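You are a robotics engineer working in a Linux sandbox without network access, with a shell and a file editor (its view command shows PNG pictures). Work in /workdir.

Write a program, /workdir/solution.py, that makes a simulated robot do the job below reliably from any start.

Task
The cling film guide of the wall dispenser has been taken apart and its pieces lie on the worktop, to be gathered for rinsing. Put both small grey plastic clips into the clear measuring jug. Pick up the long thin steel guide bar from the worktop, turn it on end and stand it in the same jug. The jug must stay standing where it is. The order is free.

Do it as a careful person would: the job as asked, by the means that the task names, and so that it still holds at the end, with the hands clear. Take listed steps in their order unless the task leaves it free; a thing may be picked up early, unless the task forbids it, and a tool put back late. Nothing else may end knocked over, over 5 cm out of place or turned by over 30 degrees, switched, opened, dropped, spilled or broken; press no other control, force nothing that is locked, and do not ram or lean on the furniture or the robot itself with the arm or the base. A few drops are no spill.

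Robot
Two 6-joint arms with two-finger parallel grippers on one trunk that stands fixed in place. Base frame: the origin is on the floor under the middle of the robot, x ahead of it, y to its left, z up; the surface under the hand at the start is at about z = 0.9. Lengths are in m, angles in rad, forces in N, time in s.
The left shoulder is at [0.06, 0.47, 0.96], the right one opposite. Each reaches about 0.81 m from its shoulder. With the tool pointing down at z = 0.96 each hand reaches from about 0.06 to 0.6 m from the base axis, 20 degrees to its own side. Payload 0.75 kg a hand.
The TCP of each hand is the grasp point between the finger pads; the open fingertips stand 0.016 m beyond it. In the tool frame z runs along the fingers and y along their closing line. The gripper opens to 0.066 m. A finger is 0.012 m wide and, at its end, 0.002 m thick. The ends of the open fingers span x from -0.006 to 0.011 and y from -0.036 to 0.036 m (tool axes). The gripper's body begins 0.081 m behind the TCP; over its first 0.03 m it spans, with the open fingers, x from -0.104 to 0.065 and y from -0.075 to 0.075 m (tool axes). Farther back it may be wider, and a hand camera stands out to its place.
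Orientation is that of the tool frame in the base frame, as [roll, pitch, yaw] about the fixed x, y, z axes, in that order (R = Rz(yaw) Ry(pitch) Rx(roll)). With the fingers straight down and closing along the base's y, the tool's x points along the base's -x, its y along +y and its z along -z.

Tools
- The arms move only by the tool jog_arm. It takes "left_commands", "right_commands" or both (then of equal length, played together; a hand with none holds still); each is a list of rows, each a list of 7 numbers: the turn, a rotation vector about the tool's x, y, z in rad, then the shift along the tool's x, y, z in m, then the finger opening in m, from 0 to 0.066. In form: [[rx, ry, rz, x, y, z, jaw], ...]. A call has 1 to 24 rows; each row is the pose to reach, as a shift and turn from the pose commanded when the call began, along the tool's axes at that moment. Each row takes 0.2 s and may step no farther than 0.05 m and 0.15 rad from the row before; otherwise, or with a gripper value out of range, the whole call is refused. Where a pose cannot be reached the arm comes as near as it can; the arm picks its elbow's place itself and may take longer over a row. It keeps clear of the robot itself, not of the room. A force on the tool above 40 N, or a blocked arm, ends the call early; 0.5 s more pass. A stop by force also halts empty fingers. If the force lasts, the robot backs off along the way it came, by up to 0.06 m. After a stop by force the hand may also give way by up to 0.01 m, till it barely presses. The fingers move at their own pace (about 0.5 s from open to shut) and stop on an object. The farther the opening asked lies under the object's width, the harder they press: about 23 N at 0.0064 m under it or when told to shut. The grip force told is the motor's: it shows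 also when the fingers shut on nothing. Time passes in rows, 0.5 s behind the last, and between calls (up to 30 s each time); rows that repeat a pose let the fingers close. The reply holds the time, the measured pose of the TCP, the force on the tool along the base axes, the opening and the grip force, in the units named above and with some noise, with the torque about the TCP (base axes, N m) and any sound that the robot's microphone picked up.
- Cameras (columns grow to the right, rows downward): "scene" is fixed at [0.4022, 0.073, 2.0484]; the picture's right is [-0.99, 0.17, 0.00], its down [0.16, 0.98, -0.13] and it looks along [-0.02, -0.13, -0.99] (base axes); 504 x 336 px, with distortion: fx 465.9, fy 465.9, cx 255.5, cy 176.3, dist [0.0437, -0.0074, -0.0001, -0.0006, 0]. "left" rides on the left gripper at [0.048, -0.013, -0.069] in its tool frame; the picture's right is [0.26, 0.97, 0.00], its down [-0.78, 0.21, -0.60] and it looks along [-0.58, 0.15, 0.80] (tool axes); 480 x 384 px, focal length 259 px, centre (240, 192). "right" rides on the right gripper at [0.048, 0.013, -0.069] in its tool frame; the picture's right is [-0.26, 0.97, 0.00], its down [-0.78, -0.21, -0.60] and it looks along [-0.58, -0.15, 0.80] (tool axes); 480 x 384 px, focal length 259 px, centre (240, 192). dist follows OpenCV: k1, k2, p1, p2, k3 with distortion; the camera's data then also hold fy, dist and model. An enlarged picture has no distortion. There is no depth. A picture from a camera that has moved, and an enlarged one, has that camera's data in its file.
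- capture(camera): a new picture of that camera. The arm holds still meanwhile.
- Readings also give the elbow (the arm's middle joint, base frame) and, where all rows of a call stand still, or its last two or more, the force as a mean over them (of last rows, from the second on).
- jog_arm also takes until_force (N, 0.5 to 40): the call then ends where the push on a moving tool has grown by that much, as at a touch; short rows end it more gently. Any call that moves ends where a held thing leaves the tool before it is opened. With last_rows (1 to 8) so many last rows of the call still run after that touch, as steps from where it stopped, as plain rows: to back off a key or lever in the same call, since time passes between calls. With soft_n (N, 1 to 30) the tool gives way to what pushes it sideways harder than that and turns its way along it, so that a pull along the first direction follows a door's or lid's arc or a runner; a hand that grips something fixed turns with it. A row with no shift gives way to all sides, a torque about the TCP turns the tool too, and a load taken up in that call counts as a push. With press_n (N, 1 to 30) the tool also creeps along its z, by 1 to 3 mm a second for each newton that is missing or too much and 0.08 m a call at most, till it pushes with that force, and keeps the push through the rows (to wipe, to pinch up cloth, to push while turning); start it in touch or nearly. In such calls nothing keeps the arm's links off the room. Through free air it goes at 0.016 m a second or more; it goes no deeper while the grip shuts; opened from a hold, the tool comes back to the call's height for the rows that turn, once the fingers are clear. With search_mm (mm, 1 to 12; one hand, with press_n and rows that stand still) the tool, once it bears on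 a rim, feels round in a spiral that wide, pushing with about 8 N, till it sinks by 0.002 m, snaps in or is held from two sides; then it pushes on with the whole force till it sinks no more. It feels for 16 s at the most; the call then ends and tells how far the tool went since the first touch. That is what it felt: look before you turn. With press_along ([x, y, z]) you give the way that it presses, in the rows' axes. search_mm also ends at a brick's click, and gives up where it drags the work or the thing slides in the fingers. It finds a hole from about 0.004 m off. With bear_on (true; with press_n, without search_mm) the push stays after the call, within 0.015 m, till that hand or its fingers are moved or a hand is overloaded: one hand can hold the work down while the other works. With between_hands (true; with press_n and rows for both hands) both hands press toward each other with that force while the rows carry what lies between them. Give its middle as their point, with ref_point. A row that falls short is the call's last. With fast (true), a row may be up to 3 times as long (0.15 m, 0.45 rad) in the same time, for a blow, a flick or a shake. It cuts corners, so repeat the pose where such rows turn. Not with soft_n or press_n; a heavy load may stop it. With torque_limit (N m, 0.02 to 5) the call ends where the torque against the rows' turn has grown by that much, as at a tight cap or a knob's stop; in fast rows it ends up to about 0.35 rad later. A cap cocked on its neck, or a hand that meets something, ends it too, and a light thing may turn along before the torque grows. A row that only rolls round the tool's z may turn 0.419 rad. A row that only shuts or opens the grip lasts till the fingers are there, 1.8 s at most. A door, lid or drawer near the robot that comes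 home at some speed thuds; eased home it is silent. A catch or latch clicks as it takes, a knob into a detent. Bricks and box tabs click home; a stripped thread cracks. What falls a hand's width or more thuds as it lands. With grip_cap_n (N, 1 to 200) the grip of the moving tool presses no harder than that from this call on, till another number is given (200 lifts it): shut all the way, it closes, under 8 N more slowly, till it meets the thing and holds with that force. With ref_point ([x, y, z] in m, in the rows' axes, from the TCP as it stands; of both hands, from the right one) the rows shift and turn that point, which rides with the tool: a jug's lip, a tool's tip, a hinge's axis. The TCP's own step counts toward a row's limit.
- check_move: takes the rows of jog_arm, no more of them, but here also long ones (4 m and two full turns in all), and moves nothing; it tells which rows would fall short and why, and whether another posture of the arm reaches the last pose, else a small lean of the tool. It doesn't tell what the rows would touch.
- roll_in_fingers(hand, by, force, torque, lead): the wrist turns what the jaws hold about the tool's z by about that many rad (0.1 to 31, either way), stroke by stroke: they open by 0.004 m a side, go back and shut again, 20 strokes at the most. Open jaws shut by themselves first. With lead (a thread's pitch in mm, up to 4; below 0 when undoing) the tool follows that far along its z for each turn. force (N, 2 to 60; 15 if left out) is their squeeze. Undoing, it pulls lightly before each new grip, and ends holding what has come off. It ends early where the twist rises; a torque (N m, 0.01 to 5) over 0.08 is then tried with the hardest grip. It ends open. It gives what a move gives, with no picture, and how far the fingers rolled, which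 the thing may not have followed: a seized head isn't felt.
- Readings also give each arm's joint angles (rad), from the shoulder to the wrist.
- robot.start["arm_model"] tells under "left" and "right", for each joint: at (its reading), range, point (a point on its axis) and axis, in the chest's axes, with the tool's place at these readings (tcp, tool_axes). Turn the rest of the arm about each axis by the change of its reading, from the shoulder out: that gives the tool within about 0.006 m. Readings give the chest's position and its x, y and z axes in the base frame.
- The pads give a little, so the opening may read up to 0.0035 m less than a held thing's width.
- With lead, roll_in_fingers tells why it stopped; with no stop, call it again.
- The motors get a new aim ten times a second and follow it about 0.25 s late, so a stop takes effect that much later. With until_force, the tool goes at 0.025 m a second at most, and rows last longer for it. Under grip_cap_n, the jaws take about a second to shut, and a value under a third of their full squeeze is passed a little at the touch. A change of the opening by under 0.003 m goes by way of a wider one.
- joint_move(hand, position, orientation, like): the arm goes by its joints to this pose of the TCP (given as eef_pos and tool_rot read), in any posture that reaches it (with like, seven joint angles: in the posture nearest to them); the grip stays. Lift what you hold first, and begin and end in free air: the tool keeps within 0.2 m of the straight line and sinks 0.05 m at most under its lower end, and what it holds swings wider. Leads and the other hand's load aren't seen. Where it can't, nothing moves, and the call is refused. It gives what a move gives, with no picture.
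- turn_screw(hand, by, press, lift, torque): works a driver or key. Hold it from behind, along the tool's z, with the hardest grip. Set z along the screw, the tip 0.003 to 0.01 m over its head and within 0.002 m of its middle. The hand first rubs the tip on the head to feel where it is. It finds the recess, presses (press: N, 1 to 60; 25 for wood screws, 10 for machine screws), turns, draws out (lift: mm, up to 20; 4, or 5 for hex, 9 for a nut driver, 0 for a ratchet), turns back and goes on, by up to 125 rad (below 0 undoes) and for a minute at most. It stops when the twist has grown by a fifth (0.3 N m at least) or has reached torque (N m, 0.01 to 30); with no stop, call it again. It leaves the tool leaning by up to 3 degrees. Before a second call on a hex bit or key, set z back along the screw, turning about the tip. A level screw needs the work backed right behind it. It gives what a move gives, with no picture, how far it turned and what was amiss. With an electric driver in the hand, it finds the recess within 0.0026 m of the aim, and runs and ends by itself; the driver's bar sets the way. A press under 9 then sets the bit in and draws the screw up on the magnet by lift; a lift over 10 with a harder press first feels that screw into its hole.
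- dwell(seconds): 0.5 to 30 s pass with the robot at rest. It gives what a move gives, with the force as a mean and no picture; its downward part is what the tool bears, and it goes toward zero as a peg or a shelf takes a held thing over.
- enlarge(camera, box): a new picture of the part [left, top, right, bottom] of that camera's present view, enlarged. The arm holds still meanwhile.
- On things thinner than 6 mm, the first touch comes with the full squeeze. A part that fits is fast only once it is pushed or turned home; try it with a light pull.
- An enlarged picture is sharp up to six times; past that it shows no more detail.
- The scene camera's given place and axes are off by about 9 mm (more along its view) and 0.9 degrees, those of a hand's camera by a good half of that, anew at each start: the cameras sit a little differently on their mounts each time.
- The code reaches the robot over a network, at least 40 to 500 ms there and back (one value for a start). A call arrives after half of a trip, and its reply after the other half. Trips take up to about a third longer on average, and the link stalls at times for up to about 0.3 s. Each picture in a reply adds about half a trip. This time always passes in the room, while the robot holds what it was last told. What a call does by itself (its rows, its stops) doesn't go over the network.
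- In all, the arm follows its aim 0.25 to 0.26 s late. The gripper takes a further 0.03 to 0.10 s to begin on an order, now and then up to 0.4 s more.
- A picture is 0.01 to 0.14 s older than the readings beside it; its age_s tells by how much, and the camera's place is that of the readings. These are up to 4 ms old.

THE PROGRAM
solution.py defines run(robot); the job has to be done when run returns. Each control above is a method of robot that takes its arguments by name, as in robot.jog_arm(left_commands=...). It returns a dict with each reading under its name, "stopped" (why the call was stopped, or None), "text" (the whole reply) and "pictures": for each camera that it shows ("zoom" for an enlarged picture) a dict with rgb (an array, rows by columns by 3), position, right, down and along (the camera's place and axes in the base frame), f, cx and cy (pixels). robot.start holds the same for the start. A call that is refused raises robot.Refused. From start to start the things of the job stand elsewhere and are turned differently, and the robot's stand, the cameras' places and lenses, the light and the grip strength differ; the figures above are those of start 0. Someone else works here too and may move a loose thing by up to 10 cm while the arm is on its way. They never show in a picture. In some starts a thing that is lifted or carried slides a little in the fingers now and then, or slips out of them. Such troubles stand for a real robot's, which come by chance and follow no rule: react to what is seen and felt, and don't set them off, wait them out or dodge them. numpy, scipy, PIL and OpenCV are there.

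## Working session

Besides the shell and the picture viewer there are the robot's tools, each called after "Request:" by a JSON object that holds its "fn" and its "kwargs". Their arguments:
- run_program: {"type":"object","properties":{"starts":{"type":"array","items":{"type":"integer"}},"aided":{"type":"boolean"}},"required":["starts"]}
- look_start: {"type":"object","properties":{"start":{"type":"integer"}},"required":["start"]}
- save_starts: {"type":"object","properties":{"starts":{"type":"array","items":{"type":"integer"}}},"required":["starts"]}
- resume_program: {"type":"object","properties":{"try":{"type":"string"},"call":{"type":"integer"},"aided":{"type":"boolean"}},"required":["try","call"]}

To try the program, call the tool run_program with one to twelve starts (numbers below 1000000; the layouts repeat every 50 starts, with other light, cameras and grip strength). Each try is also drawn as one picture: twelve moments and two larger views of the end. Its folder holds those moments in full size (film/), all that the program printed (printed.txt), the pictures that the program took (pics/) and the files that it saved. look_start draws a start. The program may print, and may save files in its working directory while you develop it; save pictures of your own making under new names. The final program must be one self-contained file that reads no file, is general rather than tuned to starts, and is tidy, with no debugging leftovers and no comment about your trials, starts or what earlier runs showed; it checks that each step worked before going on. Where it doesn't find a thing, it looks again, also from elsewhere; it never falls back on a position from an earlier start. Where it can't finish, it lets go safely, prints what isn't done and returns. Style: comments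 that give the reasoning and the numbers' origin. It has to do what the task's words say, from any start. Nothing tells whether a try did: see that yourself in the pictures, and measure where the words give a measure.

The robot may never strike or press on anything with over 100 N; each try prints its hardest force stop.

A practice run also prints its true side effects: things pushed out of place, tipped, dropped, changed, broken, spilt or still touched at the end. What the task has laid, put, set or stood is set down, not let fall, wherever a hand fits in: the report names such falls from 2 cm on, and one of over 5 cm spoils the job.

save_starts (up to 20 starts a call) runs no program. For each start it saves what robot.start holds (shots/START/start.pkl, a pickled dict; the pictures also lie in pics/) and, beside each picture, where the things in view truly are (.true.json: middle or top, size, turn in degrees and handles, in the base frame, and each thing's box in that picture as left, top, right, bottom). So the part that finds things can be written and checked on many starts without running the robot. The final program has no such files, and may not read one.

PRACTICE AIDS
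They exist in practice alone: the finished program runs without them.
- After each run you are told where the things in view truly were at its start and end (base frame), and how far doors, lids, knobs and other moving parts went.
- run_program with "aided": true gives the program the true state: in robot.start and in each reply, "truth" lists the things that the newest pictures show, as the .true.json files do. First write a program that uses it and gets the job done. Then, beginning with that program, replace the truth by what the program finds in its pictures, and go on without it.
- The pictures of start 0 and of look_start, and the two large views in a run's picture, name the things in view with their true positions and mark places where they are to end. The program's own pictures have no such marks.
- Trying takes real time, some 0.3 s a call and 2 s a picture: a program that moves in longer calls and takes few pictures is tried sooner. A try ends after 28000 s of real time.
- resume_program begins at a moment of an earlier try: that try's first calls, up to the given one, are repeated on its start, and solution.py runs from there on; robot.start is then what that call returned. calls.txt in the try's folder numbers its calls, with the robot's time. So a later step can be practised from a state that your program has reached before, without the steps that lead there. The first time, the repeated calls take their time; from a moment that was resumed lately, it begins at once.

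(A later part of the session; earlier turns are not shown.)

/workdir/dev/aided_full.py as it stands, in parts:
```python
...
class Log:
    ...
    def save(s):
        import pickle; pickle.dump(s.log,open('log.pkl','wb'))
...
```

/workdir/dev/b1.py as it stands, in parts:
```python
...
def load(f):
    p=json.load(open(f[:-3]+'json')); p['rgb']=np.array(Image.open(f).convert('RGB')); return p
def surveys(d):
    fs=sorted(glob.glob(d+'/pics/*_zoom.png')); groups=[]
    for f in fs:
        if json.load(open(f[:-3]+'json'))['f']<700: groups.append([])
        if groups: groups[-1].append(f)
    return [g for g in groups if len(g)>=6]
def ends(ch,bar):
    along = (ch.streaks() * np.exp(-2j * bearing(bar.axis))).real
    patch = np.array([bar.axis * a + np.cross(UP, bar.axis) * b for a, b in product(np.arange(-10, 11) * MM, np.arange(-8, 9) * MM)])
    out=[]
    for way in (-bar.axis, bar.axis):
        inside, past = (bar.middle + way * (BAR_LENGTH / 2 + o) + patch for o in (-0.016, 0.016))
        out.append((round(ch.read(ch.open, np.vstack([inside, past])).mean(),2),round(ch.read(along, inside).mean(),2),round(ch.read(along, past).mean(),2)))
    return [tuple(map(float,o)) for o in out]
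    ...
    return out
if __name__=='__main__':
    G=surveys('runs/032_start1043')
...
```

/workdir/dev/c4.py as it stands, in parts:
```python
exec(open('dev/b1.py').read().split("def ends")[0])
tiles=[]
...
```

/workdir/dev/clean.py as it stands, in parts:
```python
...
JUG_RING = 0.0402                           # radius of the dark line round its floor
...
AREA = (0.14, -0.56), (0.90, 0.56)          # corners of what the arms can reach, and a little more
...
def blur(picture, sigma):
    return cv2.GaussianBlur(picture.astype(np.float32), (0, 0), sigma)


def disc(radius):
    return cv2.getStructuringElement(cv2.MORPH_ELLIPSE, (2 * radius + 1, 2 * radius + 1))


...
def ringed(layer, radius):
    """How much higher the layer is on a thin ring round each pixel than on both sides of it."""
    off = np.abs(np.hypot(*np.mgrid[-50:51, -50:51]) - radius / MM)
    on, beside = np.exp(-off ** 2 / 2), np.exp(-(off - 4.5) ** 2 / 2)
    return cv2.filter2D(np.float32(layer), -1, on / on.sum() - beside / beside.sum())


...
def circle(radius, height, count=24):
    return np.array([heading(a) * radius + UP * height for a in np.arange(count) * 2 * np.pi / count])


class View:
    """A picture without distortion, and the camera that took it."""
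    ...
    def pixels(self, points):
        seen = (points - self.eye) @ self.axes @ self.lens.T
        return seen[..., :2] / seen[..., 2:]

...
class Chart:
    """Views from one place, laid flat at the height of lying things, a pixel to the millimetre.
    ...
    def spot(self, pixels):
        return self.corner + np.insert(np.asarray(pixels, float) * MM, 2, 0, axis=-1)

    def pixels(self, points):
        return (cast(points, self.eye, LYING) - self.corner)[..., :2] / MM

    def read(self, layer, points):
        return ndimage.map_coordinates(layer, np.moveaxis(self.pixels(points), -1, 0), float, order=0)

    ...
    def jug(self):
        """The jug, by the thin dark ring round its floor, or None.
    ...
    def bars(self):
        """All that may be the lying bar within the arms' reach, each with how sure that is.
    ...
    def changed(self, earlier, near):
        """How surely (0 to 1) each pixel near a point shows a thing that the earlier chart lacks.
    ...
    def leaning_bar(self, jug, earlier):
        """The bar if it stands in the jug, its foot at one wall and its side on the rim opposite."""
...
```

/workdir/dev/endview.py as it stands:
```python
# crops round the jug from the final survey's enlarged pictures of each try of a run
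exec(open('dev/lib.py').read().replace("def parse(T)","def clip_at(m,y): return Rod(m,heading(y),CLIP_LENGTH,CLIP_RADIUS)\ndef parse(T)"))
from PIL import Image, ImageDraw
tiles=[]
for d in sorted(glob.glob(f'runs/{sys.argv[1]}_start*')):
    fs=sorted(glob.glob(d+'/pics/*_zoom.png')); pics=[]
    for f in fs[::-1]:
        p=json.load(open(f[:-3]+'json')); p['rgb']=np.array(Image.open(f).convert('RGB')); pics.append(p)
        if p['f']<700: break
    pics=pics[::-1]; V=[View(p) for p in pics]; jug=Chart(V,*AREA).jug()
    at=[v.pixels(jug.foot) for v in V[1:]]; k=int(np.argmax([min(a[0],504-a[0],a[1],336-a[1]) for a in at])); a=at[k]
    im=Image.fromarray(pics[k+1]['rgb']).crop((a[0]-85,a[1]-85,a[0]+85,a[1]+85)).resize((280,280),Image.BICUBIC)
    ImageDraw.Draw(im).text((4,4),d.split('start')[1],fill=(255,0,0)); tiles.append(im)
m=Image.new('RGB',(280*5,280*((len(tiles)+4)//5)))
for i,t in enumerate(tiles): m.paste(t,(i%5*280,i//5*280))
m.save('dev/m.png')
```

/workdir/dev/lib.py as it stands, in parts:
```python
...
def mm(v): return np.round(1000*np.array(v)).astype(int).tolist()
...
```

View /workdir/dev/m.png

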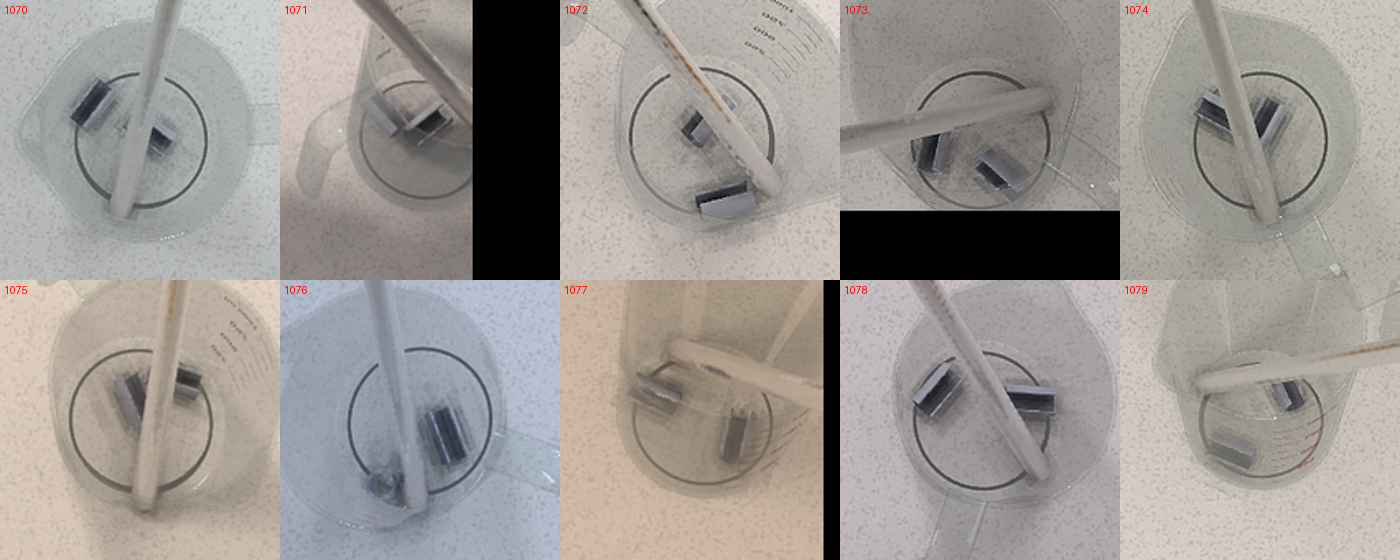

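Request:
{"fn": "run_program", "kwargs": {"starts": [1080,1081,1082,1083,1084,1085,1086,1087,1088,1089]}}

```text
start 1080: the program ran to its end; ended at 274 s after 189 calls; force stops 0; side effects: none; picture: runs/043_start1080/film.png
truly, at the start (base frame, m): film clip middle [0.267, 0.02, 0.907], turned -133.0 degrees; measuring jug middle [0.593, 0.038, 0.972], turned -96.0 degrees; film clip middle [0.292, -0.045, 0.907], turned -160.0 degrees; guide bar middle [0.373, -0.032, 0.907], turned 76.0 degrees; lid middle [0.59, 0.5, 0.959], turned -84.0 degrees; food box middle [0.59, 0.5, 0.93], turned -84.0 degrees; bread roll middle [0.59, 0.32, 0.923]; tomato middle [0.63, -0.51, 0.931], turned -90.0 degrees; side plate middle [0.62, -0.52, 0.91], turned -70.0 degrees; cherry tomato middle [0.594, -0.291, 0.922], turned -10.0 degrees; cherry tomato middle [0.61, -0.318, 0.922], turned -90.0 degrees; cereal bowl middle [0.61, -0.3, 0.934], turned -90.0 degrees; cherry tomato middle [0.626, -0.291, 0.922], turned -50.0 degrees
truly, at the end (base frame, m): measuring jug middle [0.593, 0.039, 0.972], turned -95.0 degrees; film clip middle [0.62, 0.064, 0.911], turned 139.0 degrees; guide bar middle [0.54, 0.07, 1.059], turned 163.0 degrees; lid middle [0.59, 0.5, 0.959], turned -84.0 degrees; food box middle [0.59, 0.5, 0.93], turned -84.0 degrees; tomato middle [0.63, -0.51, 0.931], turned -90.0 degrees; bread roll middle [0.59, 0.32, 0.923]; side plate middle [0.62, -0.52, 0.91], turned -70.0 degrees; cherry tomato middle [0.594, -0.291, 0.922], turned -10.0 degrees; cherry tomato middle [0.61, -0.318, 0.922], turned -90.0 degrees; cereal bowl middle [0.61, -0.3, 0.934], turned -90.0 degrees; cherry tomato middle [0.626, -0.291,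 0.922], turned -50.0 degrees
truly, parts that move: film clip's sprung half turns from -6 (shut) to 28 (open) degrees: -6 at the start, -6 to -6 on the way, -6 at the end; film clip's sprung half turns from -6 (shut) to 28 (open) degrees: -6 at the start, -6 to -6 on the way, -6 at the end; film clip's sprung half turns from -6 (shut) to 28 (open) degrees: -6 at the start, -6 to -6 on the way, -6 at the end; film clip's sprung half turns from -6 (shut) to 28 (open) degrees: -6 at the start, -6 to -6 on the way, -6 at the end; film clip's sprung half turns from -6 (shut) to 28 (open) degrees: -6.1 at the start, -6.1 to -6.1 on the way, -6.1 at the end; film clip's sprung half turns from -6 (shut) to 28 (open) degrees: -6.1 at the start, -6.1 to -6.1 on the way, -6.1 at the end; film clip's sprung half turns from -6 (shut) to 28 (open) degrees: -6.1 at the start, -6.1 to -6.1 on the way, -6.1 at the end; film clip's sprung half turns from -6 (shut) to 28 (open) degrees: -6.1 at the start, -6.1 to -6.1 on the way, -6.1 at the end
setback: the left hand does not find the thing where it lay
setback: the hand and the scene camera disagree about a clip's place
done: both clips and the bar are in the jug

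start 1081: the program ran to its end; ended at 186 s after 175 calls; force stops 0; side effects: none; picture: runs/043_start1081/film.png
truly, at the start (base frame, m): film clip middle [0.276, 0.017, 0.907], turned -99.0 degrees; measuring jug middle [0.581, 0.057, 0.972], turned 73.0 degrees; film clip middle [0.338, -0.041, 0.907], turned -52.0 degrees; guide bar middle [0.404, -0.01, 0.907], turned -97.0 degrees; lid middle [0.59, 0.5, 0.959], turned -84.0 degrees; food box middle [0.59, 0.5, 0.93], turned -84.0 degrees; bread roll middle [0.59, 0.32, 0.923]; tomato middle [0.63, -0.51, 0.931], turned -90.0 degrees; side plate middle [0.62, -0.52, 0.91], turned -70.0 degrees; cherry tomato middle [0.594, -0.291, 0.922], turned -10.0 degrees; cherry tomato middle [0.61, -0.318, 0.922], turned -90.0 degrees; cereal bowl middle [0.61, -0.3, 0.934], turned -90.0 degrees; cherry tomato middle [0.626, -0.291, 0.922], turned -50.0 degrees
truly, at the end (base frame, m): measuring jug middle [0.58, 0.058, 0.972], turned 73.0 degrees; guide bar middle [0.524, 0.065, 1.058], turned -19.0 degrees; lid middle [0.59, 0.5, 0.959], turned -84.0 degrees; food box middle [0.59, 0.5, 0.93], turned -84.0 degrees; tomato middle [0.63, -0.51, 0.931], turned -90.0 degrees; bread roll middle [0.59, 0.32, 0.923]; side plate middle [0.62, -0.52, 0.91], turned -70.0 degrees; cherry tomato middle [0.594, -0.291, 0.922], turned -10.0 degrees; cherry tomato middle [0.61, -0.318, 0.922], turned -90.0 degrees; cereal bowl middle [0.61, -0.3, 0.934], turned -90.0 degrees; cherry tomato middle [0.626, -0.291, 0.922], turned -50.0 degrees
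truly, parts that move: film clip's sprung half turns from -6 (shut) to 28 (open) degrees: -6 at the start, -6 to -6 on the way, -6 at the end; film clip's sprung half turns from -6 (shut) to 28 (open) degrees: -6 at the start, -6 to -6 on the way, -6 at the end; film clip's sprung half turns from -6 (shut) to 28 (open) degrees: -6.1 at the start, -6.1 to -6.1 on the way, -6.1 at the end; film clip's sprung half turns from -6 (shut) to 28 (open) degrees: -6.1 at the start, -6.1 to -6.1 on the way, -6.1 at the end; film clip's sprung half turns from -6 (shut) to 28 (open) degrees: -6.1 at the start, -6.1 to -6.1 on the way, -6.1 at the end; film clip's sprung half turns from -6 (shut) to 28 (open) degrees: -6.1 at the start, -6.1 to -6.1 on the way, -6.1 at the end; film clip's sprung half turns from -6 (shut) to 28 (open) degrees: -6.1 at the start, -6.1 to -6.1 on the way, -6.1 at the end; dispenser lid turns from 0 (shut) to 102 (open) degrees: 101.7 at the start, 101.7 to 101.7 on the way, 101.7 at the end
setback: the hand and the scene camera disagree about a clip's place
setback: the left hand lost what it held
done: both clips and the bar are in the jug

start 1082: the program ran to its end; ended at 267 s after 174 calls; force stops 0; side effects: none; picture: runs/043_start1082/film.png
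truly, at the start (base frame, m): film clip middle [0.265, 0.088, 0.907], turned -101.0 degrees; measuring jug middle [0.498, 0.088, 0.972], turned -74.0 degrees; film clip middle [0.346, -0.267, 0.907], turned -155.0 degrees; guide bar middle [0.365, -0.024, 0.907], turned 96.0 degrees; film clip's sprung half middle [0.342, -0.259, 0.908], turned to -6.0 degrees (shut -6.0, open 28.0); lid middle [0.59, 0.45, 0.959], turned -84.0 degrees; food box middle [0.59, 0.45, 0.93], turned -84.0 degrees; cherry tomato middle [0.594, -0.341, 0.922], turned -10.0 degrees; cherry tomato middle [0.61, -0.368, 0.922], turned -90.0 degrees; cereal bowl middle [0.61, -0.35, 0.934], turned -90.0 degrees; tomato middle [0.63, -0.56, 0.931], turned -90.0 degrees; side plate middle [0.62, -0.57, 0.91], turned -70.0 degrees; cherry tomato middle [0.626, -0.341, 0.922], turned -50.0 degrees; bread roll middle [0.59, 0.27, 0.923]
truly, at the end (base frame, m): film clip middle [0.51, 0.093, 0.912], turned -130.0 degrees; measuring jug middle [0.498, 0.087, 0.972], turned -74.0 degrees; film clip middle [0.492, 0.134, 0.91], turned -147.0 degrees; guide bar middle [0.449, 0.066, 1.058], turned 40.0 degrees; cherry tomato middle [0.594, -0.341, 0.922], turned -10.0 degrees; cherry tomato middle [0.61, -0.368, 0.922], turned -90.0 degrees; cereal bowl middle [0.61, -0.35, 0.934], turned -90.0 degrees; tomato middle [0.63, -0.56, 0.931], turned -90.0 degrees; side plate middle [0.62, -0.57, 0.91], turned -70.0 degrees; bread roll middle [0.59, 0.27, 0.923]; cherry tomato middle [0.626, -0.341, 0.922], turned -50.0 degrees
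truly, parts that move: film clip's sprung half turns from -6 (shut) to 28 (open) degrees: -6 at the start, -6 to -6 on the way, -6 at the end; film clip's sprung half turns from -6 (shut) to 28 (open) degrees: -6 at the start, -6 to -6 on the way, -6 at the end; film clip's sprung half turns from -6 (shut) to 28 (open) degrees: -6 at the start, -6 to -6 on the way, -6 at the end; film clip's sprung half turns from -6 (shut) to 28 (open) degrees: -6.1 at the start, -6.1 to -6.1 on the way, -6.1 at the end; film clip's sprung half turns from -6 (shut) to 28 (open) degrees: -6.1 at the start, -6.1 to -6.1 on the way, -6.1 at the end; film clip's sprung half turns from -6 (shut) to 28 (open) degrees: -6.1 at the start, -6.1 to -6.1 on the way, -6.1 at the end; film clip's sprung half turns from -6 (shut) to 28 (open) degrees: -6.1 at the start, -6.1 to -6.1 on the way, -6.1 at the end; film clip's sprung half turns from -6 (shut) to 28 (open) degrees: -6.1 at the start, -6.1 to -6.1 on the way, -6.1 at the end
setback: the hand and the scene camera disagree about a clip's place
done: both clips and the bar are in the jug

start 1083: the program ran to its end; ended at 316 s after 250 calls; force stops 0; side effects: none; picture: runs/043_start1083/film.png
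truly, at the start (base frame, m): film clip middle [0.291, 0.015, 0.907], turned -70.0 degrees; measuring jug middle [0.517, 0.039, 0.972], turned -124.0 degrees; film clip middle [0.265, -0.158, 0.907], turned -70.0 degrees; guide bar middle [0.384, -0.065, 0.907], turned -92.0 degrees; lid middle [0.59, 0.45, 0.959], turned -84.0 degrees; food box middle [0.59, 0.45, 0.93], turned -84.0 degrees; cherry tomato middle [0.594, -0.341, 0.922], turned -10.0 degrees; film clip's sprung half middle [0.256, -0.161, 0.908], turned to -6.0 degrees (shut -6.0, open 28.0); cereal bowl middle [0.61, -0.35, 0.934], turned -90.0 degrees; cherry tomato middle [0.61, -0.368, 0.922], turned -90.0 degrees; tomato middle [0.63, -0.56, 0.931], turned -90.0 degrees; side plate middle [0.62, -0.57, 0.91], turned -70.0 degrees; cherry tomato middle [0.626, -0.341, 0.922], turned -50.0 degrees; bread roll middle [0.59, 0.27, 0.923]
truly, at the end (base frame, m): film clip middle [0.525, 0.04, 0.91], turned -89.0 degrees; measuring jug middle [0.517, 0.039, 0.972], turned -124.0 degrees; guide bar middle [0.481, 0.016, 1.059], turned -145.0 degrees; cherry tomato middle [0.594, -0.341, 0.922], turned -10.0 degrees; cherry tomato middle [0.61, -0.368, 0.922], turned -90.0 degrees; cereal bowl middle [0.61, -0.35, 0.934], turned -90.0 degrees; tomato middle [0.63, -0.56, 0.931], turned -90.0 degrees; side plate middle [0.62, -0.57, 0.91], turned -70.0 degrees; bread roll middle [0.59, 0.27, 0.923]; cherry tomato middle [0.626, -0.341, 0.922], turned -50.0 degrees
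truly, parts that move: film clip's sprung half turns from -6 (shut) to 28 (open) degrees: -6 at the start, -6 to -6 on the way, -6 at the end; film clip's sprung half turns from -6 (shut) to 28 (open) degrees: -6 at the start, -6 to -6 on the way, -6 at the end; film clip's sprung half turns from -6 (shut) to 28 (open) degrees: -6 at the start, -6 to -6 on the way, -6 at the end; top right kitchen unit drawer slides from 0 (shut) to 575 (open) mm: 0 at the start, 0 to 0 on the way, 0 at the end; second right kitchen unit drawer slides from 0 (shut) to 575 (open) mm: 0 at the start, 0 to 0 on the way, 0 at the end; film clip's sprung half turns from -6 (shut) to 28 (open) degrees: -6.1 at the start, -6.1 to -6.1 on the way, -6.1 at the end; film clip's sprung half turns from -6 (shut) to 28 (open) degrees: -6.1 at the start, -6.1 to -6.1 on the way, -6.1 at the end; film clip's sprung half turns from -6 (shut) to 28 (open) degrees: -6.1 at the start, -6.1 to -6.1 on the way, -6.1 at the end
setback: the left hand can't bring the clip to the jug
setback: the left hand can't bring the clip to the jug
done: both clips and the bar are in the jug

start 1084: the program ran to its end; ended at 196 s after 179 calls; force stops 0; side effects: none; picture: runs/043_start1084/film.png
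truly, at the start (base frame, m): film clip middle [0.309, -0.033, 0.907], turned -165.0 degrees; measuring jug middle [0.55, -0.067, 0.972], turned -65.0 degrees; film clip middle [0.262, -0.089, 0.907], turned 70.0 degrees; guide bar middle [0.358, 0.06, 0.907], turned 91.0 degrees; lid middle [0.59, 0.45, 0.959], turned -84.0 degrees; food box middle [0.59, 0.45, 0.93], turned -84.0 degrees; cherry tomato middle [0.594, -0.341, 0.922], turned -10.0 degrees; cherry tomato middle [0.61, -0.368, 0.922], turned -90.0 degrees; cereal bowl middle [0.61, -0.35, 0.934], turned -90.0 degrees; tomato middle [0.63, -0.56, 0.931], turned -90.0 degrees; side plate middle [0.62, -0.57, 0.91], turned -70.0 degrees; bread roll middle [0.59, 0.27, 0.923]; cherry tomato middle [0.626, -0.341, 0.922], turned -50.0 degrees; top left kitchen unit drawer middle [0.521, 0.445, 0.777], slid to 0.0 (shut 0.0, open 0.575)
truly, at the end (base frame, m): measuring jug middle [0.55, -0.067, 0.972], turned -65.0 degrees; guide bar middle [0.517, -0.104, 1.059], turned 62.0 degrees; lid middle [0.59, 0.45, 0.959], turned -84.0 degrees; food box middle [0.59, 0.45, 0.93], turned -84.0 degrees; cherry tomato middle [0.594, -0.341, 0.922], turned -10.0 degrees; cherry tomato middle [0.61, -0.368, 0.922], turned -90.0 degrees; cereal bowl middle [0.61, -0.35, 0.934], turned -90.0 degrees; tomato middle [0.63, -0.56, 0.931], turned -90.0 degrees; side plate middle [0.62, -0.57, 0.91], turned -70.0 degrees; bread roll middle [0.59, 0.27, 0.923]; cherry tomato middle [0.626, -0.341, 0.922], turned -50.0 degrees; top left kitchen unit drawer middle [0.521, 0.445, 0.777], slid to 0.0 (shut 0.0, open 0.575)
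truly, parts that move: top left kitchen unit drawer slides from 0 (shut) to 575 (open) mm: 0 at the start, 0 to 0 on the way, 0 at the end; film clip's sprung half turns from -6 (shut) to 28 (open) degrees: -6 at the start, -6 to -6 on the way, -6 at the end; film clip's sprung half turns from -6 (shut) to 28 (open) degrees: -6 at the start, -6 to -6 on the way, -6 at the end; top right kitchen unit drawer slides from 0 (shut) to 575 (open) mm: 0 at the start, 0 to 0 on the way, 0 at the end; second right kitchen unit drawer slides from 0 (shut) to 575 (open) mm: 0 at the start, 0 to 0 on the way, 0 at the end; film clip's sprung half turns from -6 (shut) to 28 (open) degrees: -6.1 at the start, -6.1 to -6.1 on the way, -6.1 at the end; film clip's sprung half turns from -6 (shut) to 28 (open) degrees: -6.1 at the start, -6.1 to -6.1 on the way, -6.1 at the end; film clip's sprung half turns from -6 (shut) to 28 (open) degrees: -6.1 at the start, -6.1 to -6.1 on the way, -6.1 at the end
setback: the hand and the scene camera disagree about a clip's place
not done: the bar is not seen standing in the jug

start 1085: the program ran to its end; ended at 291 s after 203 calls; force stops 0; side effects: none; picture: runs/043_start1085/film.png
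truly, at the start (base frame, m): film clip middle [0.414, 0.067, 0.907], turned -12.0 degrees; measuring jug middle [0.457, -0.044, 0.972], turned 83.0 degrees; film clip middle [0.282, -0.048, 0.907], turned -144.0 degrees; guide bar middle [0.36, 0.06, 0.907], turned -90.0 degrees; lid middle [0.59, 0.55, 0.959], turned -84.0 degrees; food box middle [0.59, 0.55, 0.93], turned -84.0 degrees; bread roll middle [0.59, 0.37, 0.923]; tomato middle [0.63, -0.46, 0.931], turned -90.0 degrees; side plate middle [0.62, -0.47, 0.91], turned -70.0 degrees; cherry tomato middle [0.61, -0.268, 0.922], turned -90.0 degrees; cherry tomato middle [0.594, -0.241, 0.922], turned -10.0 degrees; cereal bowl middle [0.61, -0.25, 0.934], turned -90.0 degrees; top left kitchen unit drawer middle [0.521, 0.545, 0.777], slid to 0.0 (shut 0.0, open 0.575)
truly, at the end (base frame, m): film clip middle [0.457, -0.022, 0.912], turned 175.0 degrees; measuring jug middle [0.457, -0.045, 0.972], turned 83.0 degrees; film clip middle [0.491, -0.066, 0.91], turned 94.0 degrees; guide bar middle [0.442, -0.005, 1.058], turned -77.0 degrees; lid middle [0.59, 0.55, 0.959], turned -84.0 degrees; food box middle [0.59, 0.55, 0.93], turned -84.0 degrees; bread roll middle [0.59, 0.37, 0.923]; tomato middle [0.63, -0.46, 0.931], turned -90.0 degrees; side plate middle [0.62, -0.47, 0.91], turned -70.0 degrees; cherry tomato middle [0.61, -0.268, 0.922], turned -90.0 degrees; cherry tomato middle [0.594, -0.241, 0.922], turned -10.0 degrees; cereal bowl middle [0.61, -0.25, 0.934], turned -90.0 degrees
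truly, parts that move: top left kitchen unit drawer slides from 0 (shut) to 575 (open) mm: 0 at the start, 0 to 0 on the way, 0 at the end; film clip's sprung half turns from -6 (shut) to 28 (open) degrees: -6 at the start, -6 to -6 on the way, -6 at the end; film clip's sprung half turns from -6 (shut) to 28 (open) degrees: -6 at the start, -6 to -6 on the way, -6 at the end; top right kitchen unit drawer slides from 0 (shut) to 575 (open) mm: 0 at the start, 0 to 0 on the way, 0 at the end; second right kitchen unit drawer slides from 0 (shut) to 575 (open) mm: 0 at the start, 0 to 0 on the way, 0 at the end; film clip's sprung half turns from -6 (shut) to 28 (open) degrees: -6.1 at the start, -6.1 to -6.1 on the way, -6.1 at the end; film clip's sprung half turns from -6 (shut) to 28 (open) degrees: -6.1 at the start, -6.1 to -6.1 on the way, -6.1 at the end; film clip's sprung half turns from -6 (shut) to 28 (open) degrees: -6.1 at the start, -6.1 to -6.1 on the way, -6.1 at the end
setback: the right hand does not find the thing where it lay
setback: the hand and the scene camera disagree about a clip's place
done: both clips and the bar are in the jug

start 1086: the program ran to its end; ended at 220 s after 187 calls; force stops 0; side effects: none; picture: runs/043_start1086/film.png
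truly, at the start (base frame, m): film clip middle [0.304, 0.122, 0.907], turned -22.0 degrees; measuring jug middle [0.591, -0.183, 0.972], turned -100.0 degrees; film clip middle [0.374, -0.131, 0.907], turned -52.0 degrees; guide bar middle [0.363, -0.029, 0.907], turned -173.0 degrees; lid middle [0.59, 0.4, 0.959], turned -84.0 degrees; food box middle [0.59, 0.4, 0.93], turned -84.0 degrees; cherry tomato middle [0.594, -0.391, 0.922], turned -10.0 degrees; cereal bowl middle [0.61, -0.4, 0.934], turned -90.0 degrees; cherry tomato middle [0.61, -0.418, 0.922], turned -90.0 degrees; cherry tomato middle [0.626, -0.391, 0.922], turned -50.0 degrees; tomato middle [0.63, -0.61, 0.931], turned -90.0 degrees; side plate middle [0.62, -0.62, 0.91], turned -70.0 degrees; film clip's sprung half middle [0.301, 0.113, 0.908], turned to -6.0 degrees (shut -6.0, open 28.0); sponge middle [0.62, 0.66, 0.916]; bread roll middle [0.59, 0.22, 0.923]
truly, at the end (base frame, m): film clip middle [0.606, -0.169, 0.912], turned -118.0 degrees; measuring jug middle [0.591, -0.183, 0.972], turned -100.0 degrees; film clip middle [0.577, -0.153, 0.91], turned -148.0 degrees; guide bar middle [0.549, -0.205, 1.059], turned -134.0 degrees; lid middle [0.59, 0.4, 0.959], turned -84.0 degrees; cherry tomato middle [0.594, -0.391, 0.922], turned -10.0 degrees; cereal bowl middle [0.61, -0.4, 0.934], turned -90.0 degrees; cherry tomato middle [0.61, -0.418, 0.922], turned -90.0 degrees; cherry tomato middle [0.626, -0.391, 0.922], turned -50.0 degrees; tomato middle [0.63, -0.61, 0.931], turned -90.0 degrees; side plate middle [0.62, -0.62, 0.91], turned -70.0 degrees; sponge middle [0.62, 0.66, 0.916]
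truly, parts that move: film clip's sprung half turns from -6 (shut) to 28 (open) degrees: -6 at the start, -6.1 to -6 on the way, -6 at the end; film clip's sprung half turns from -6 (shut) to 28 (open) degrees: -6 at the start, -6 to -6 on the way, -6 at the end; film clip's sprung half turns from -6 (shut) to 28 (open) degrees: -6 at the start, -6 to -6 on the way, -6 at the end; film clip's sprung half turns from -6 (shut) to 28 (open) degrees: -6.1 at the start, -6.1 to -6.1 on the way, -6.1 at the end; film clip's sprung half turns from -6 (shut) to 28 (open) degrees: -6.1 at the start, -6.1 to -6.1 on the way, -6.1 at the end; film clip's sprung half turns from -6 (shut) to 28 (open) degrees: -6.1 at the start, -6.1 to -6.1 on the way, -6.1 at the end; film clip's sprung half turns from -6 (shut) to 28 (open) degrees: -6.1 at the start, -6.1 to -6.1 on the way, -6.1 at the end; film clip's sprung half turns from -6 (shut) to 28 (open) degrees: -6.1 at the start, -6.1 to -6.1 on the way, -6.1 at the end
done: both clips and the bar are in the jug

start 1087: the program ran to its end; ended at 199 s after 141 calls; force stops 0; side effects: none; picture: runs/043_start1087/film.png
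truly, at the start (base frame, m): film clip middle [0.336, 0.038, 0.907], turned 44.0 degrees; measuring jug middle [0.464, -0.088, 0.972], turned 96.0 degrees; film clip middle [0.27, -0.122, 0.907], turned -156.0 degrees; guide bar middle [0.374, -0.06, 0.907], turned -90.0 degrees; lid middle [0.59, 0.45, 0.959], turned -84.0 degrees; food box middle [0.59, 0.45, 0.93], turned -84.0 degrees; cherry tomato middle [0.594, -0.341, 0.922], turned -10.0 degrees; cherry tomato middle [0.61, -0.368, 0.922], turned -90.0 degrees; cereal bowl middle [0.61, -0.35, 0.934], turned -90.0 degrees; tomato middle [0.63, -0.56, 0.931], turned -90.0 degrees; side plate middle [0.62, -0.57, 0.91], turned -70.0 degrees; bread roll middle [0.59, 0.27, 0.923]; cherry tomato middle [0.626, -0.341, 0.922], turned -50.0 degrees; film clip's sprung half middle [0.267, -0.113, 0.908], turned to -6.0 degrees (shut -6.0, open 28.0)
truly, at the end (base frame, m): film clip middle [0.493, -0.098, 0.911], turned 41.0 degrees; measuring jug middle [0.464, -0.089, 0.972], turned 96.0 degrees; film clip middle [0.455, -0.08, 0.91], turned -177.0 degrees; guide bar middle [0.434, -0.056, 1.059], turned -50.0 degrees; lid middle [0.59, 0.45, 0.959], turned -84.0 degrees; food box middle [0.59, 0.45, 0.93], turned -84.0 degrees; cherry tomato middle [0.594, -0.341, 0.922], turned -10.0 degrees; cherry tomato middle [0.61, -0.368, 0.922], turned -90.0 degrees; cereal bowl middle [0.61, -0.35, 0.934], turned -90.0 degrees; tomato middle [0.63, -0.56, 0.931], turned -90.0 degrees; side plate middle [0.62, -0.57, 0.91], turned -70.0 degrees; cherry tomato middle [0.626, -0.341, 0.922], turned -50.0 degrees; bread roll middle [0.59, 0.27, 0.923]
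truly, parts that move: film clip's sprung half turns from -6 (shut) to 28 (open) degrees: -6 at the start, -6 to -6 on the way, -6 at the end; film clip's sprung half turns from -6 (shut) to 28 (open) degrees: -6 at the start, -6 to -6 on the way, -6 at the end; film clip's sprung half turns from -6 (shut) to 28 (open) degrees: -6 at the start, -6 to -6 on the way, -6 at the end; top right kitchen unit drawer slides from 0 (shut) to 575 (open) mm: 0 at the start, 0 to 0 on the way, 0 at the end; second right kitchen unit drawer slides from 0 (shut) to 575 (open) mm: 0 at the start, 0 to 0 on the way, 0 at the end; film clip's sprung half turns from -6 (shut) to 28 (open) degrees: -6.1 at the start, -6.1 to -6.1 on the way, -6.1 at the end; film clip's sprung half turns from -6 (shut) to 28 (open) degrees: -6.1 at the start, -6.1 to -6.1 on the way, -6.1 at the end; film clip's sprung half turns from -6 (shut) to 28 (open) degrees: -6.1 at the start, -6.1 to -6.1 on the way, -6.1 at the end
done: both clips and the bar are in the jug

start 1088: the program ran to its end; ended at 233 s after 175 calls; force stops 0; side effects: none; picture: runs/043_start1088/film.png
truly, at the start (base frame, m): film clip middle [0.404, -0.027, 0.907], turned -18.0 degrees; measuring jug middle [0.535, -0.118, 0.972], turned 59.0 degrees; film clip middle [0.286, -0.233, 0.907], turned -76.0 degrees; guide bar middle [0.36, -0.09, 0.907], turned -90.0 degrees; film clip's sprung half middle [0.277, -0.235, 0.908], turned to -6.0 degrees (shut -6.0, open 28.0); lid middle [0.59, 0.4, 0.959], turned -84.0 degrees; food box middle [0.59, 0.4, 0.93], turned -84.0 degrees; cherry tomato middle [0.594, -0.391, 0.922], turned -10.0 degrees; cereal bowl middle [0.61, -0.4, 0.934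], turned -90.0 degrees; cherry tomato middle [0.61, -0.418, 0.922], turned -90.0 degrees; cherry tomato middle [0.626, -0.391, 0.922], turned -50.0 degrees; tomato middle [0.63, -0.61, 0.931], turned -90.0 degrees; side plate middle [0.62, -0.62, 0.91], turned -70.0 degrees; sponge middle [0.62, 0.66, 0.916]
truly, at the end (base frame, m): film clip middle [0.505, -0.108, 0.91], turned 167.0 degrees; measuring jug middle [0.535, -0.118, 0.972], turned 59.0 degrees; guide bar middle [0.472, -0.145, 1.058], turned -165.0 degrees; lid middle [0.59, 0.4, 0.959], turned -84.0 degrees; food box middle [0.59, 0.4, 0.93], turned -84.0 degrees; cherry tomato middle [0.594, -0.391, 0.922], turned -10.0 degrees; cereal bowl middle [0.61, -0.4, 0.934], turned -90.0 degrees; cherry tomato middle [0.61, -0.418, 0.922], turned -90.0 degrees; cherry tomato middle [0.626, -0.391, 0.922], turned -50.0 degrees; tomato middle [0.63, -0.61, 0.931], turned -90.0 degrees; side plate middle [0.62, -0.62, 0.91], turned -70.0 degrees; sponge middle [0.62, 0.66, 0.916]; bread roll middle [0.59, 0.22, 0.923]
truly, parts that move: film clip's sprung half turns from -6 (shut) to 28 (open) degrees: -6 at the start, -6 to -6 on the way, -6 at the end; film clip's sprung half turns from -6 (shut) to 28 (open) degrees: -6 at the start, -6 to -6 on the way, -6 at the end; film clip's sprung half turns from -6 (shut) to 28 (open) degrees: -6 at the start, -6 to -6 on the way, -6 at the end; film clip's sprung half turns from -6 (shut) to 28 (open) degrees: -6.1 at the start, -6.1 to -6.1 on the way, -6.1 at the end; film clip's sprung half turns from -6 (shut) to 28 (open) degrees: -6.1 at the start, -6.1 to -6.1 on the way, -6.1 at the end; film clip's sprung half turns from -6 (shut) to 28 (open) degrees: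 -6.1 at the start, -6.1 to -6.1 on the way, -6.1 at the end; film clip's sprung half turns from -6 (shut) to 28 (open) degrees: -6.1 at the start, -6.1 to -6.1 on the way, -6.1 at the end; film clip's sprung half turns from -6 (shut) to 28 (open) degrees: -6.1 at the start, -6.1 to -6.1 on the way, -6.1 at the end
setback: the hand and the scene camera disagree about a clip's place
done: both clips and the bar are in the jug

start 1089: the program ran to its end; ended at 251 s after 195 calls; force stops 0; side effects: none; picture: runs/043_start1089/film.png
truly, at the start (base frame, m): measuring jug middle [0.687, -0.15, 0.972], turned 38.0 degrees; film clip middle [0.519, -0.052, 0.907], turned -110.0 degrees; guide bar middle [0.448, -0.131, 0.907], turned 87.0 degrees; film clip's sprung half middle [0.457, 0.145, 0.908], turned to -6.0 degrees (shut -6.0, open 28.0)
truly, at the end (base frame, m): film clip middle [0.692, -0.146, 0.919], turned -4.0 degrees; measuring jug middle [0.687, -0.15, 0.972], turned 37.0 degrees; guide bar middle [0.618, -0.168, 1.058], turned 3.0 degrees
truly, parts that move: film clip's sprung half turns from -6 (shut) to 28 (open) degrees: -6 at the start, -6 to -6 on the way, -6 at the end; film clip's sprung half turns from -6 (shut) to 28 (open) degrees: -6 at the start, -6 to -6 on the way, -6 at the end; film clip's sprung half turns from -6 (shut) to 28 (open) degrees: -6 at the start, -6 to -6 on the way, -6 at the end; top right kitchen unit drawer slides from 0 (shut) to 575 (open) mm: 0 at the start, 0 to 0 on the way, 0 at the end; second right kitchen unit drawer slides from 0 (shut) to 575 (open) mm: 0 at the start, 0 to 0 on the way, 0 at the end; film clip's sprung half turns from -6 (shut) to 28 (open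) degrees: -6.1 at the start, -6.1 to -6.1 on the way, -6.1 at the end; film clip's sprung half turns from -6 (shut) to 28 (open) degrees: -6.1 at the start, -6.1 to -6.1 on the way, -6.1 at the end; film clip's sprung half turns from -6 (shut) to 28 (open) degrees: -6.1 at the start, -6.1 to -6.1 on the way, -6.1 at the end
done: both clips and the bar are in the jug
```

```bash
cd /workdir && python dev/endview.py 043
```

```text
(no output)
```

View /workdir/dev/m.png

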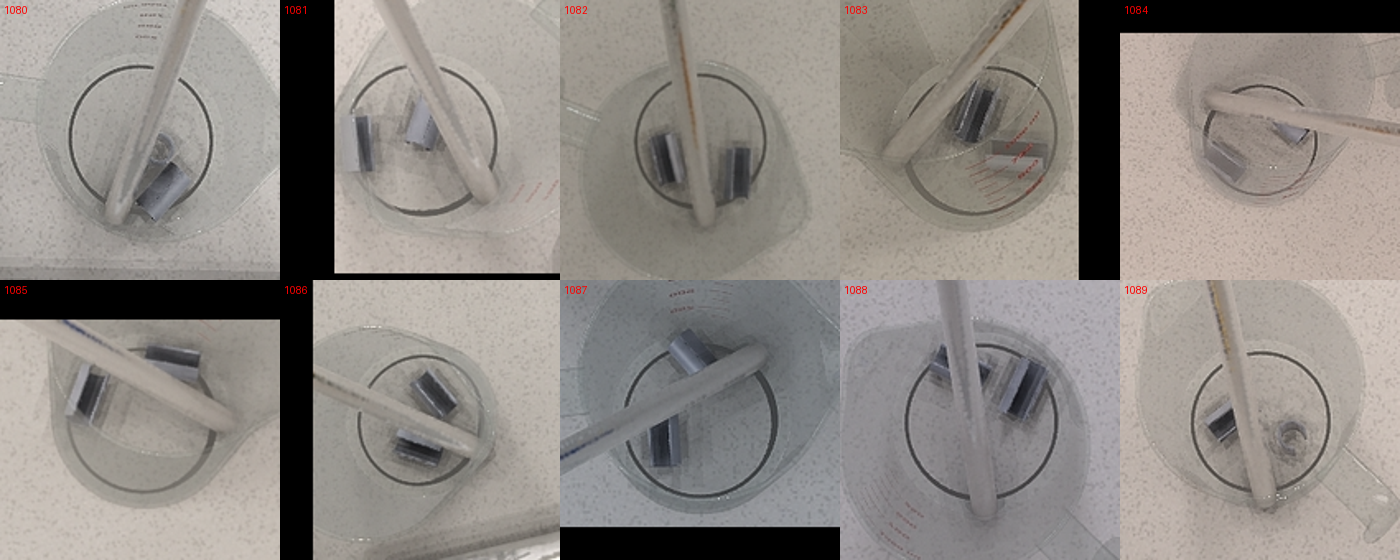

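```bash
cd /workdir && cat > dev/c5.py <<'E'
exec(open('dev/b1.py').read().split("def ends")[0])
import os
def groups(d):
    fs=sorted(glob.glob(d+'/pics/*_zoom.png'),key=lambda f:int(os.path.basename(f).split('_')[0])); G=[]
    for f in fs:
        if json.load(open(f[:-3]+'json'))['f']<700: G.append([])
        if G: G[-1].append(f)
    return G
def chart(g): return Chart([View(load(f)) for f in g],*AREA)
if __name__=='__main__':
    G=groups('runs/043_start1083')
    for g in G[:22]:
        ch=chart(g); j=ch.jug()
        print(g[0][-12:-9],len(g),None if j is None else ((j.foot[:2]*1000).round(1).tolist(),round(ch.read(ch.open,j.foot+circle(JUG_RING,0.)).mean(),2)))
    G=surveys('runs/043_start1084'); G=[g for g in G if len(g)>=7]; print([ (g[0][-12:-9],len(g)) for g in G])
    a,b=chart(G[-2]),chart(G[-1]); j=b.jug(); print(mm(a.jug().foot),mm(j.foot),b.leaning_bar(j,a),[(round(s,2),mm(x.middle)) for s,x in b.bars()])
    c=b.changed(a,j.foot); r,k=b.pixels(j.foot).astype(int); box=np.s_[max(0,r-250):r+120,max(0,k-300):k+150]
    Image.fromarray(np.hstack([(180+a.shade*200).clip(0,255)[box],(180+b.shade*200).clip(0,255)[box],(c*255)[box]]).astype('u1')).save('dev/m.png')
E
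python dev/c5.py
```

```text
001 9 ([515.4, 50.7], np.float64(1.0))
029 3 ([515.4, 50.7], np.float64(1.0))
036 3 None
057 9 ([515.4, 50.7], np.float64(1.0))
085 3 ([515.4, 49.6], np.float64(1.0))
092 3 None
108 9 ([515.4, 50.7], np.float64(1.0))
135 3 ([515.4, 50.7], np.float64(1.0))
140 3 ([515.4, 50.7], np.float64(1.0))
149 3 ([515.4, 50.7], np.float64(1.0))
160 9 ([515.4, 49.6], np.float64(1.0))
185 3 ([515.4, 49.6], np.float64(1.0))
193 3 ([515.4, 49.6], np.float64(1.0))
200 3 ([515.4, 49.6], np.float64(1.0))
208 9 ([515.4, 49.6], np.float64(1.0))
229 3 ([515.4, 50.7], np.float64(1.0))
237 3 ([515.4, 49.6], np.float64(1.0))
245 5 ([515.4, 49.6], np.float64(1.0))
254 3 ([515.4, 49.6], np.float64(1.0))
273 9 ([515.4, 49.6], np.float64(1.0))
[('001', 9), ('024', 9), ('033', 9), ('081', 9), ('133', 9), ('194', 9)]
[525, -35, 900] [525, -36, 900] <__main__.Rod object at 0x7fb93002d710> [(np.float64(2.35), [548, -192, 907]), (np.float64(-0.67), [205, 376, 907]), (np.float64(-0.75), [211, -246, 907]), (np.float64(-0.75), [692, 524, 907])]
```

View /workdir/dev/m.png

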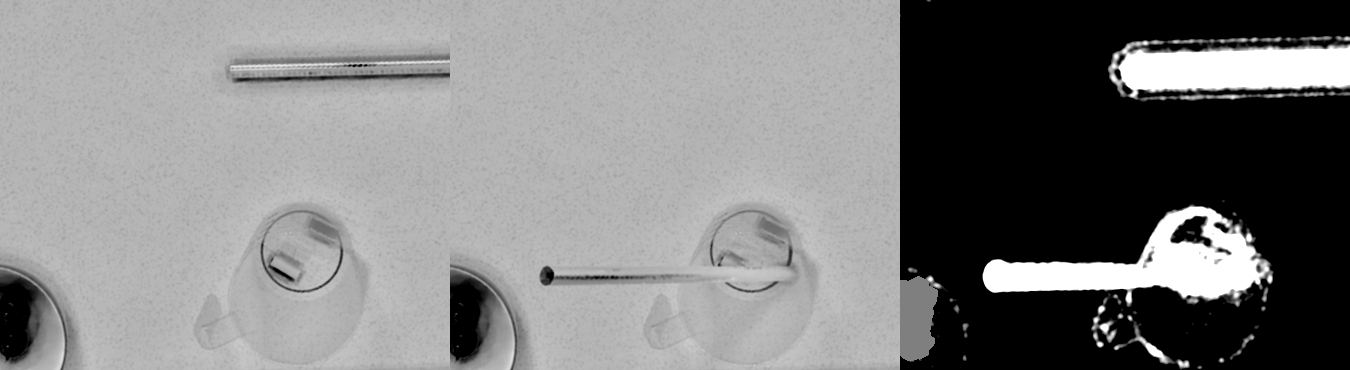

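```bash
cd /workdir && cat > dev/c6.py <<'E'
exec(open('dev/c5.py').read().split("if __name__")[0])
def scores(self):
    line = np.minimum(cv2.morphologyEx(self.shade, cv2.MORPH_BLACKHAT, disc(3)), 0.15) * self.open
    plain = cv2.blur(np.float32(np.hypot(self.blue, self.green) > 0.25), (61, 61)) < 0.2
    return np.max([ringed(line, JUG_RING * size) for size in np.linspace(0.95, 1.05, 6)], axis=0) * plain
def peaks(ch,n=2):
    s=scores(ch); out=[]
    for _ in range(n):
        b=np.unravel_index(s.argmax(),s.shape); out.append((round(float(s[b]),3),mm(ch.spot(b))[:2],round(float(ch.read(ch.open,ch.spot(b)+circle(JUG_RING,0.)).mean()),2)))
        s[max(0,b[0]-30):b[0]+30,max(0,b[1]-30):b[1]+30]=0
    return out
if __name__=='__main__':
    G={g[0][-12:-9]:g for g in groups('runs/043_start1083')}
    for k in ('029','036','092','140'):
        for sh in ([0,0,0],[0.0104,0.0103,0],[-0.0105,0.0102,0],[0.003,-0.0125,0]):
            V=[View(load(f)) for f in G[k]]
            for v in V: v.eye+=sh
            ch=Chart(V,*AREA); print(k,sh,peaks(ch))
    ch=chart(G['036']); Image.fromarray((180+ch.shade*200).clip(0,255).astype('u1')[::-1,::-1]).save('dev/m.png')
E
python dev/c6.py; sed -n 25,50p runs/043_start1083/calls.txt | tr '\n' ';'
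```

```text
029 [0, 0, 0] [(0.117, [514, 52], 1.0), (0.032, [175, -553], 0.29)]
029 [0.0104, 0.0103, 0] [(0.118, [524, 62], 1.0), (0.026, [190, -553], 0.46)]
029 [-0.0105, 0.0102, 0] [(0.117, [504, 62], 1.0), (0.022, [667, 94], 1.0)]
029 [0.003, -0.0125, 0] [(0.121, [517, 39], 1.0), (0.023, [681, 71], 1.0)]
036 [0, 0, 0] [(0.031, [175, -553], 0.29), (0.023, [678, 84], 0.92)]
036 [0.0104, 0.0103, 0] [(0.026, [190, -553], 0.46), (0.022, [688, 94], 0.92)]
036 [-0.0105, 0.0102, 0] [(0.022, [667, 94], 0.92), (0.022, [168, -553], 0.29)]
036 [0.003, -0.0125, 0] [(0.022, [681, 72], 0.92), (0.022, [181, -544], 0.38)]
092 [0, 0, 0] [(0.032, [175, -553], 0.29), (0.023, [678, 84], 0.92)]
092 [0.0104, 0.0103, 0] [(0.026, [190, -553], 0.46), (0.022, [688, 95], 0.88)]
092 [-0.0105, 0.0102, 0] [(0.022, [667, 94], 0.92), (0.022, [168, -553], 0.29)]
092 [0.003, -0.0125, 0] [(0.023, [681, 72], 0.92), (0.022, [181, -544], 0.38)]
140 [0, 0, 0] [(0.118, [514, 52], 1.0), (0.024, [678, 84], 1.0)]
140 [0.0104, 0.0103, 0] [(0.119, [524, 62], 1.0), (0.021, [688, 94], 1.0)]
140 [-0.0105, 0.0102, 0] [(0.117, [504, 62], 1.0), (0.022, [667, 94], 1.0)]
140 [0.003, -0.0125, 0] [(0.121, [517, 39], 1.0), (0.024, [681, 72], 1.0)]
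25 31.6 s jog_arm;26 31.8 s enlarge;27 32.0 s enlarge;28 32.2 s enlarge;29 36.5 s jog_arm;30 37.3 s jog_arm;31 37.4 s enlarge;32 37.7 s enlarge;33 37.8 s enlarge;34 44.4 s jog_arm;35 45.3 s jog_arm;36 47.0 s jog_arm;37 48.0 s jog_arm;38 48.9 s jog_arm;39 49.9 s jog_arm;40 52.1 s jog_arm;41 54.4 s jog_arm;42 56.8 s jog_arm;43 59.0 s jog_arm;44 61.1 s jog_arm;45 66.6 s jog_arm;46 67.4 s jog_arm;47 69.3 s jog_arm;48 69.4 s enlarge;49 69.6 s enlarge;50 69.8 s enlarge;
```

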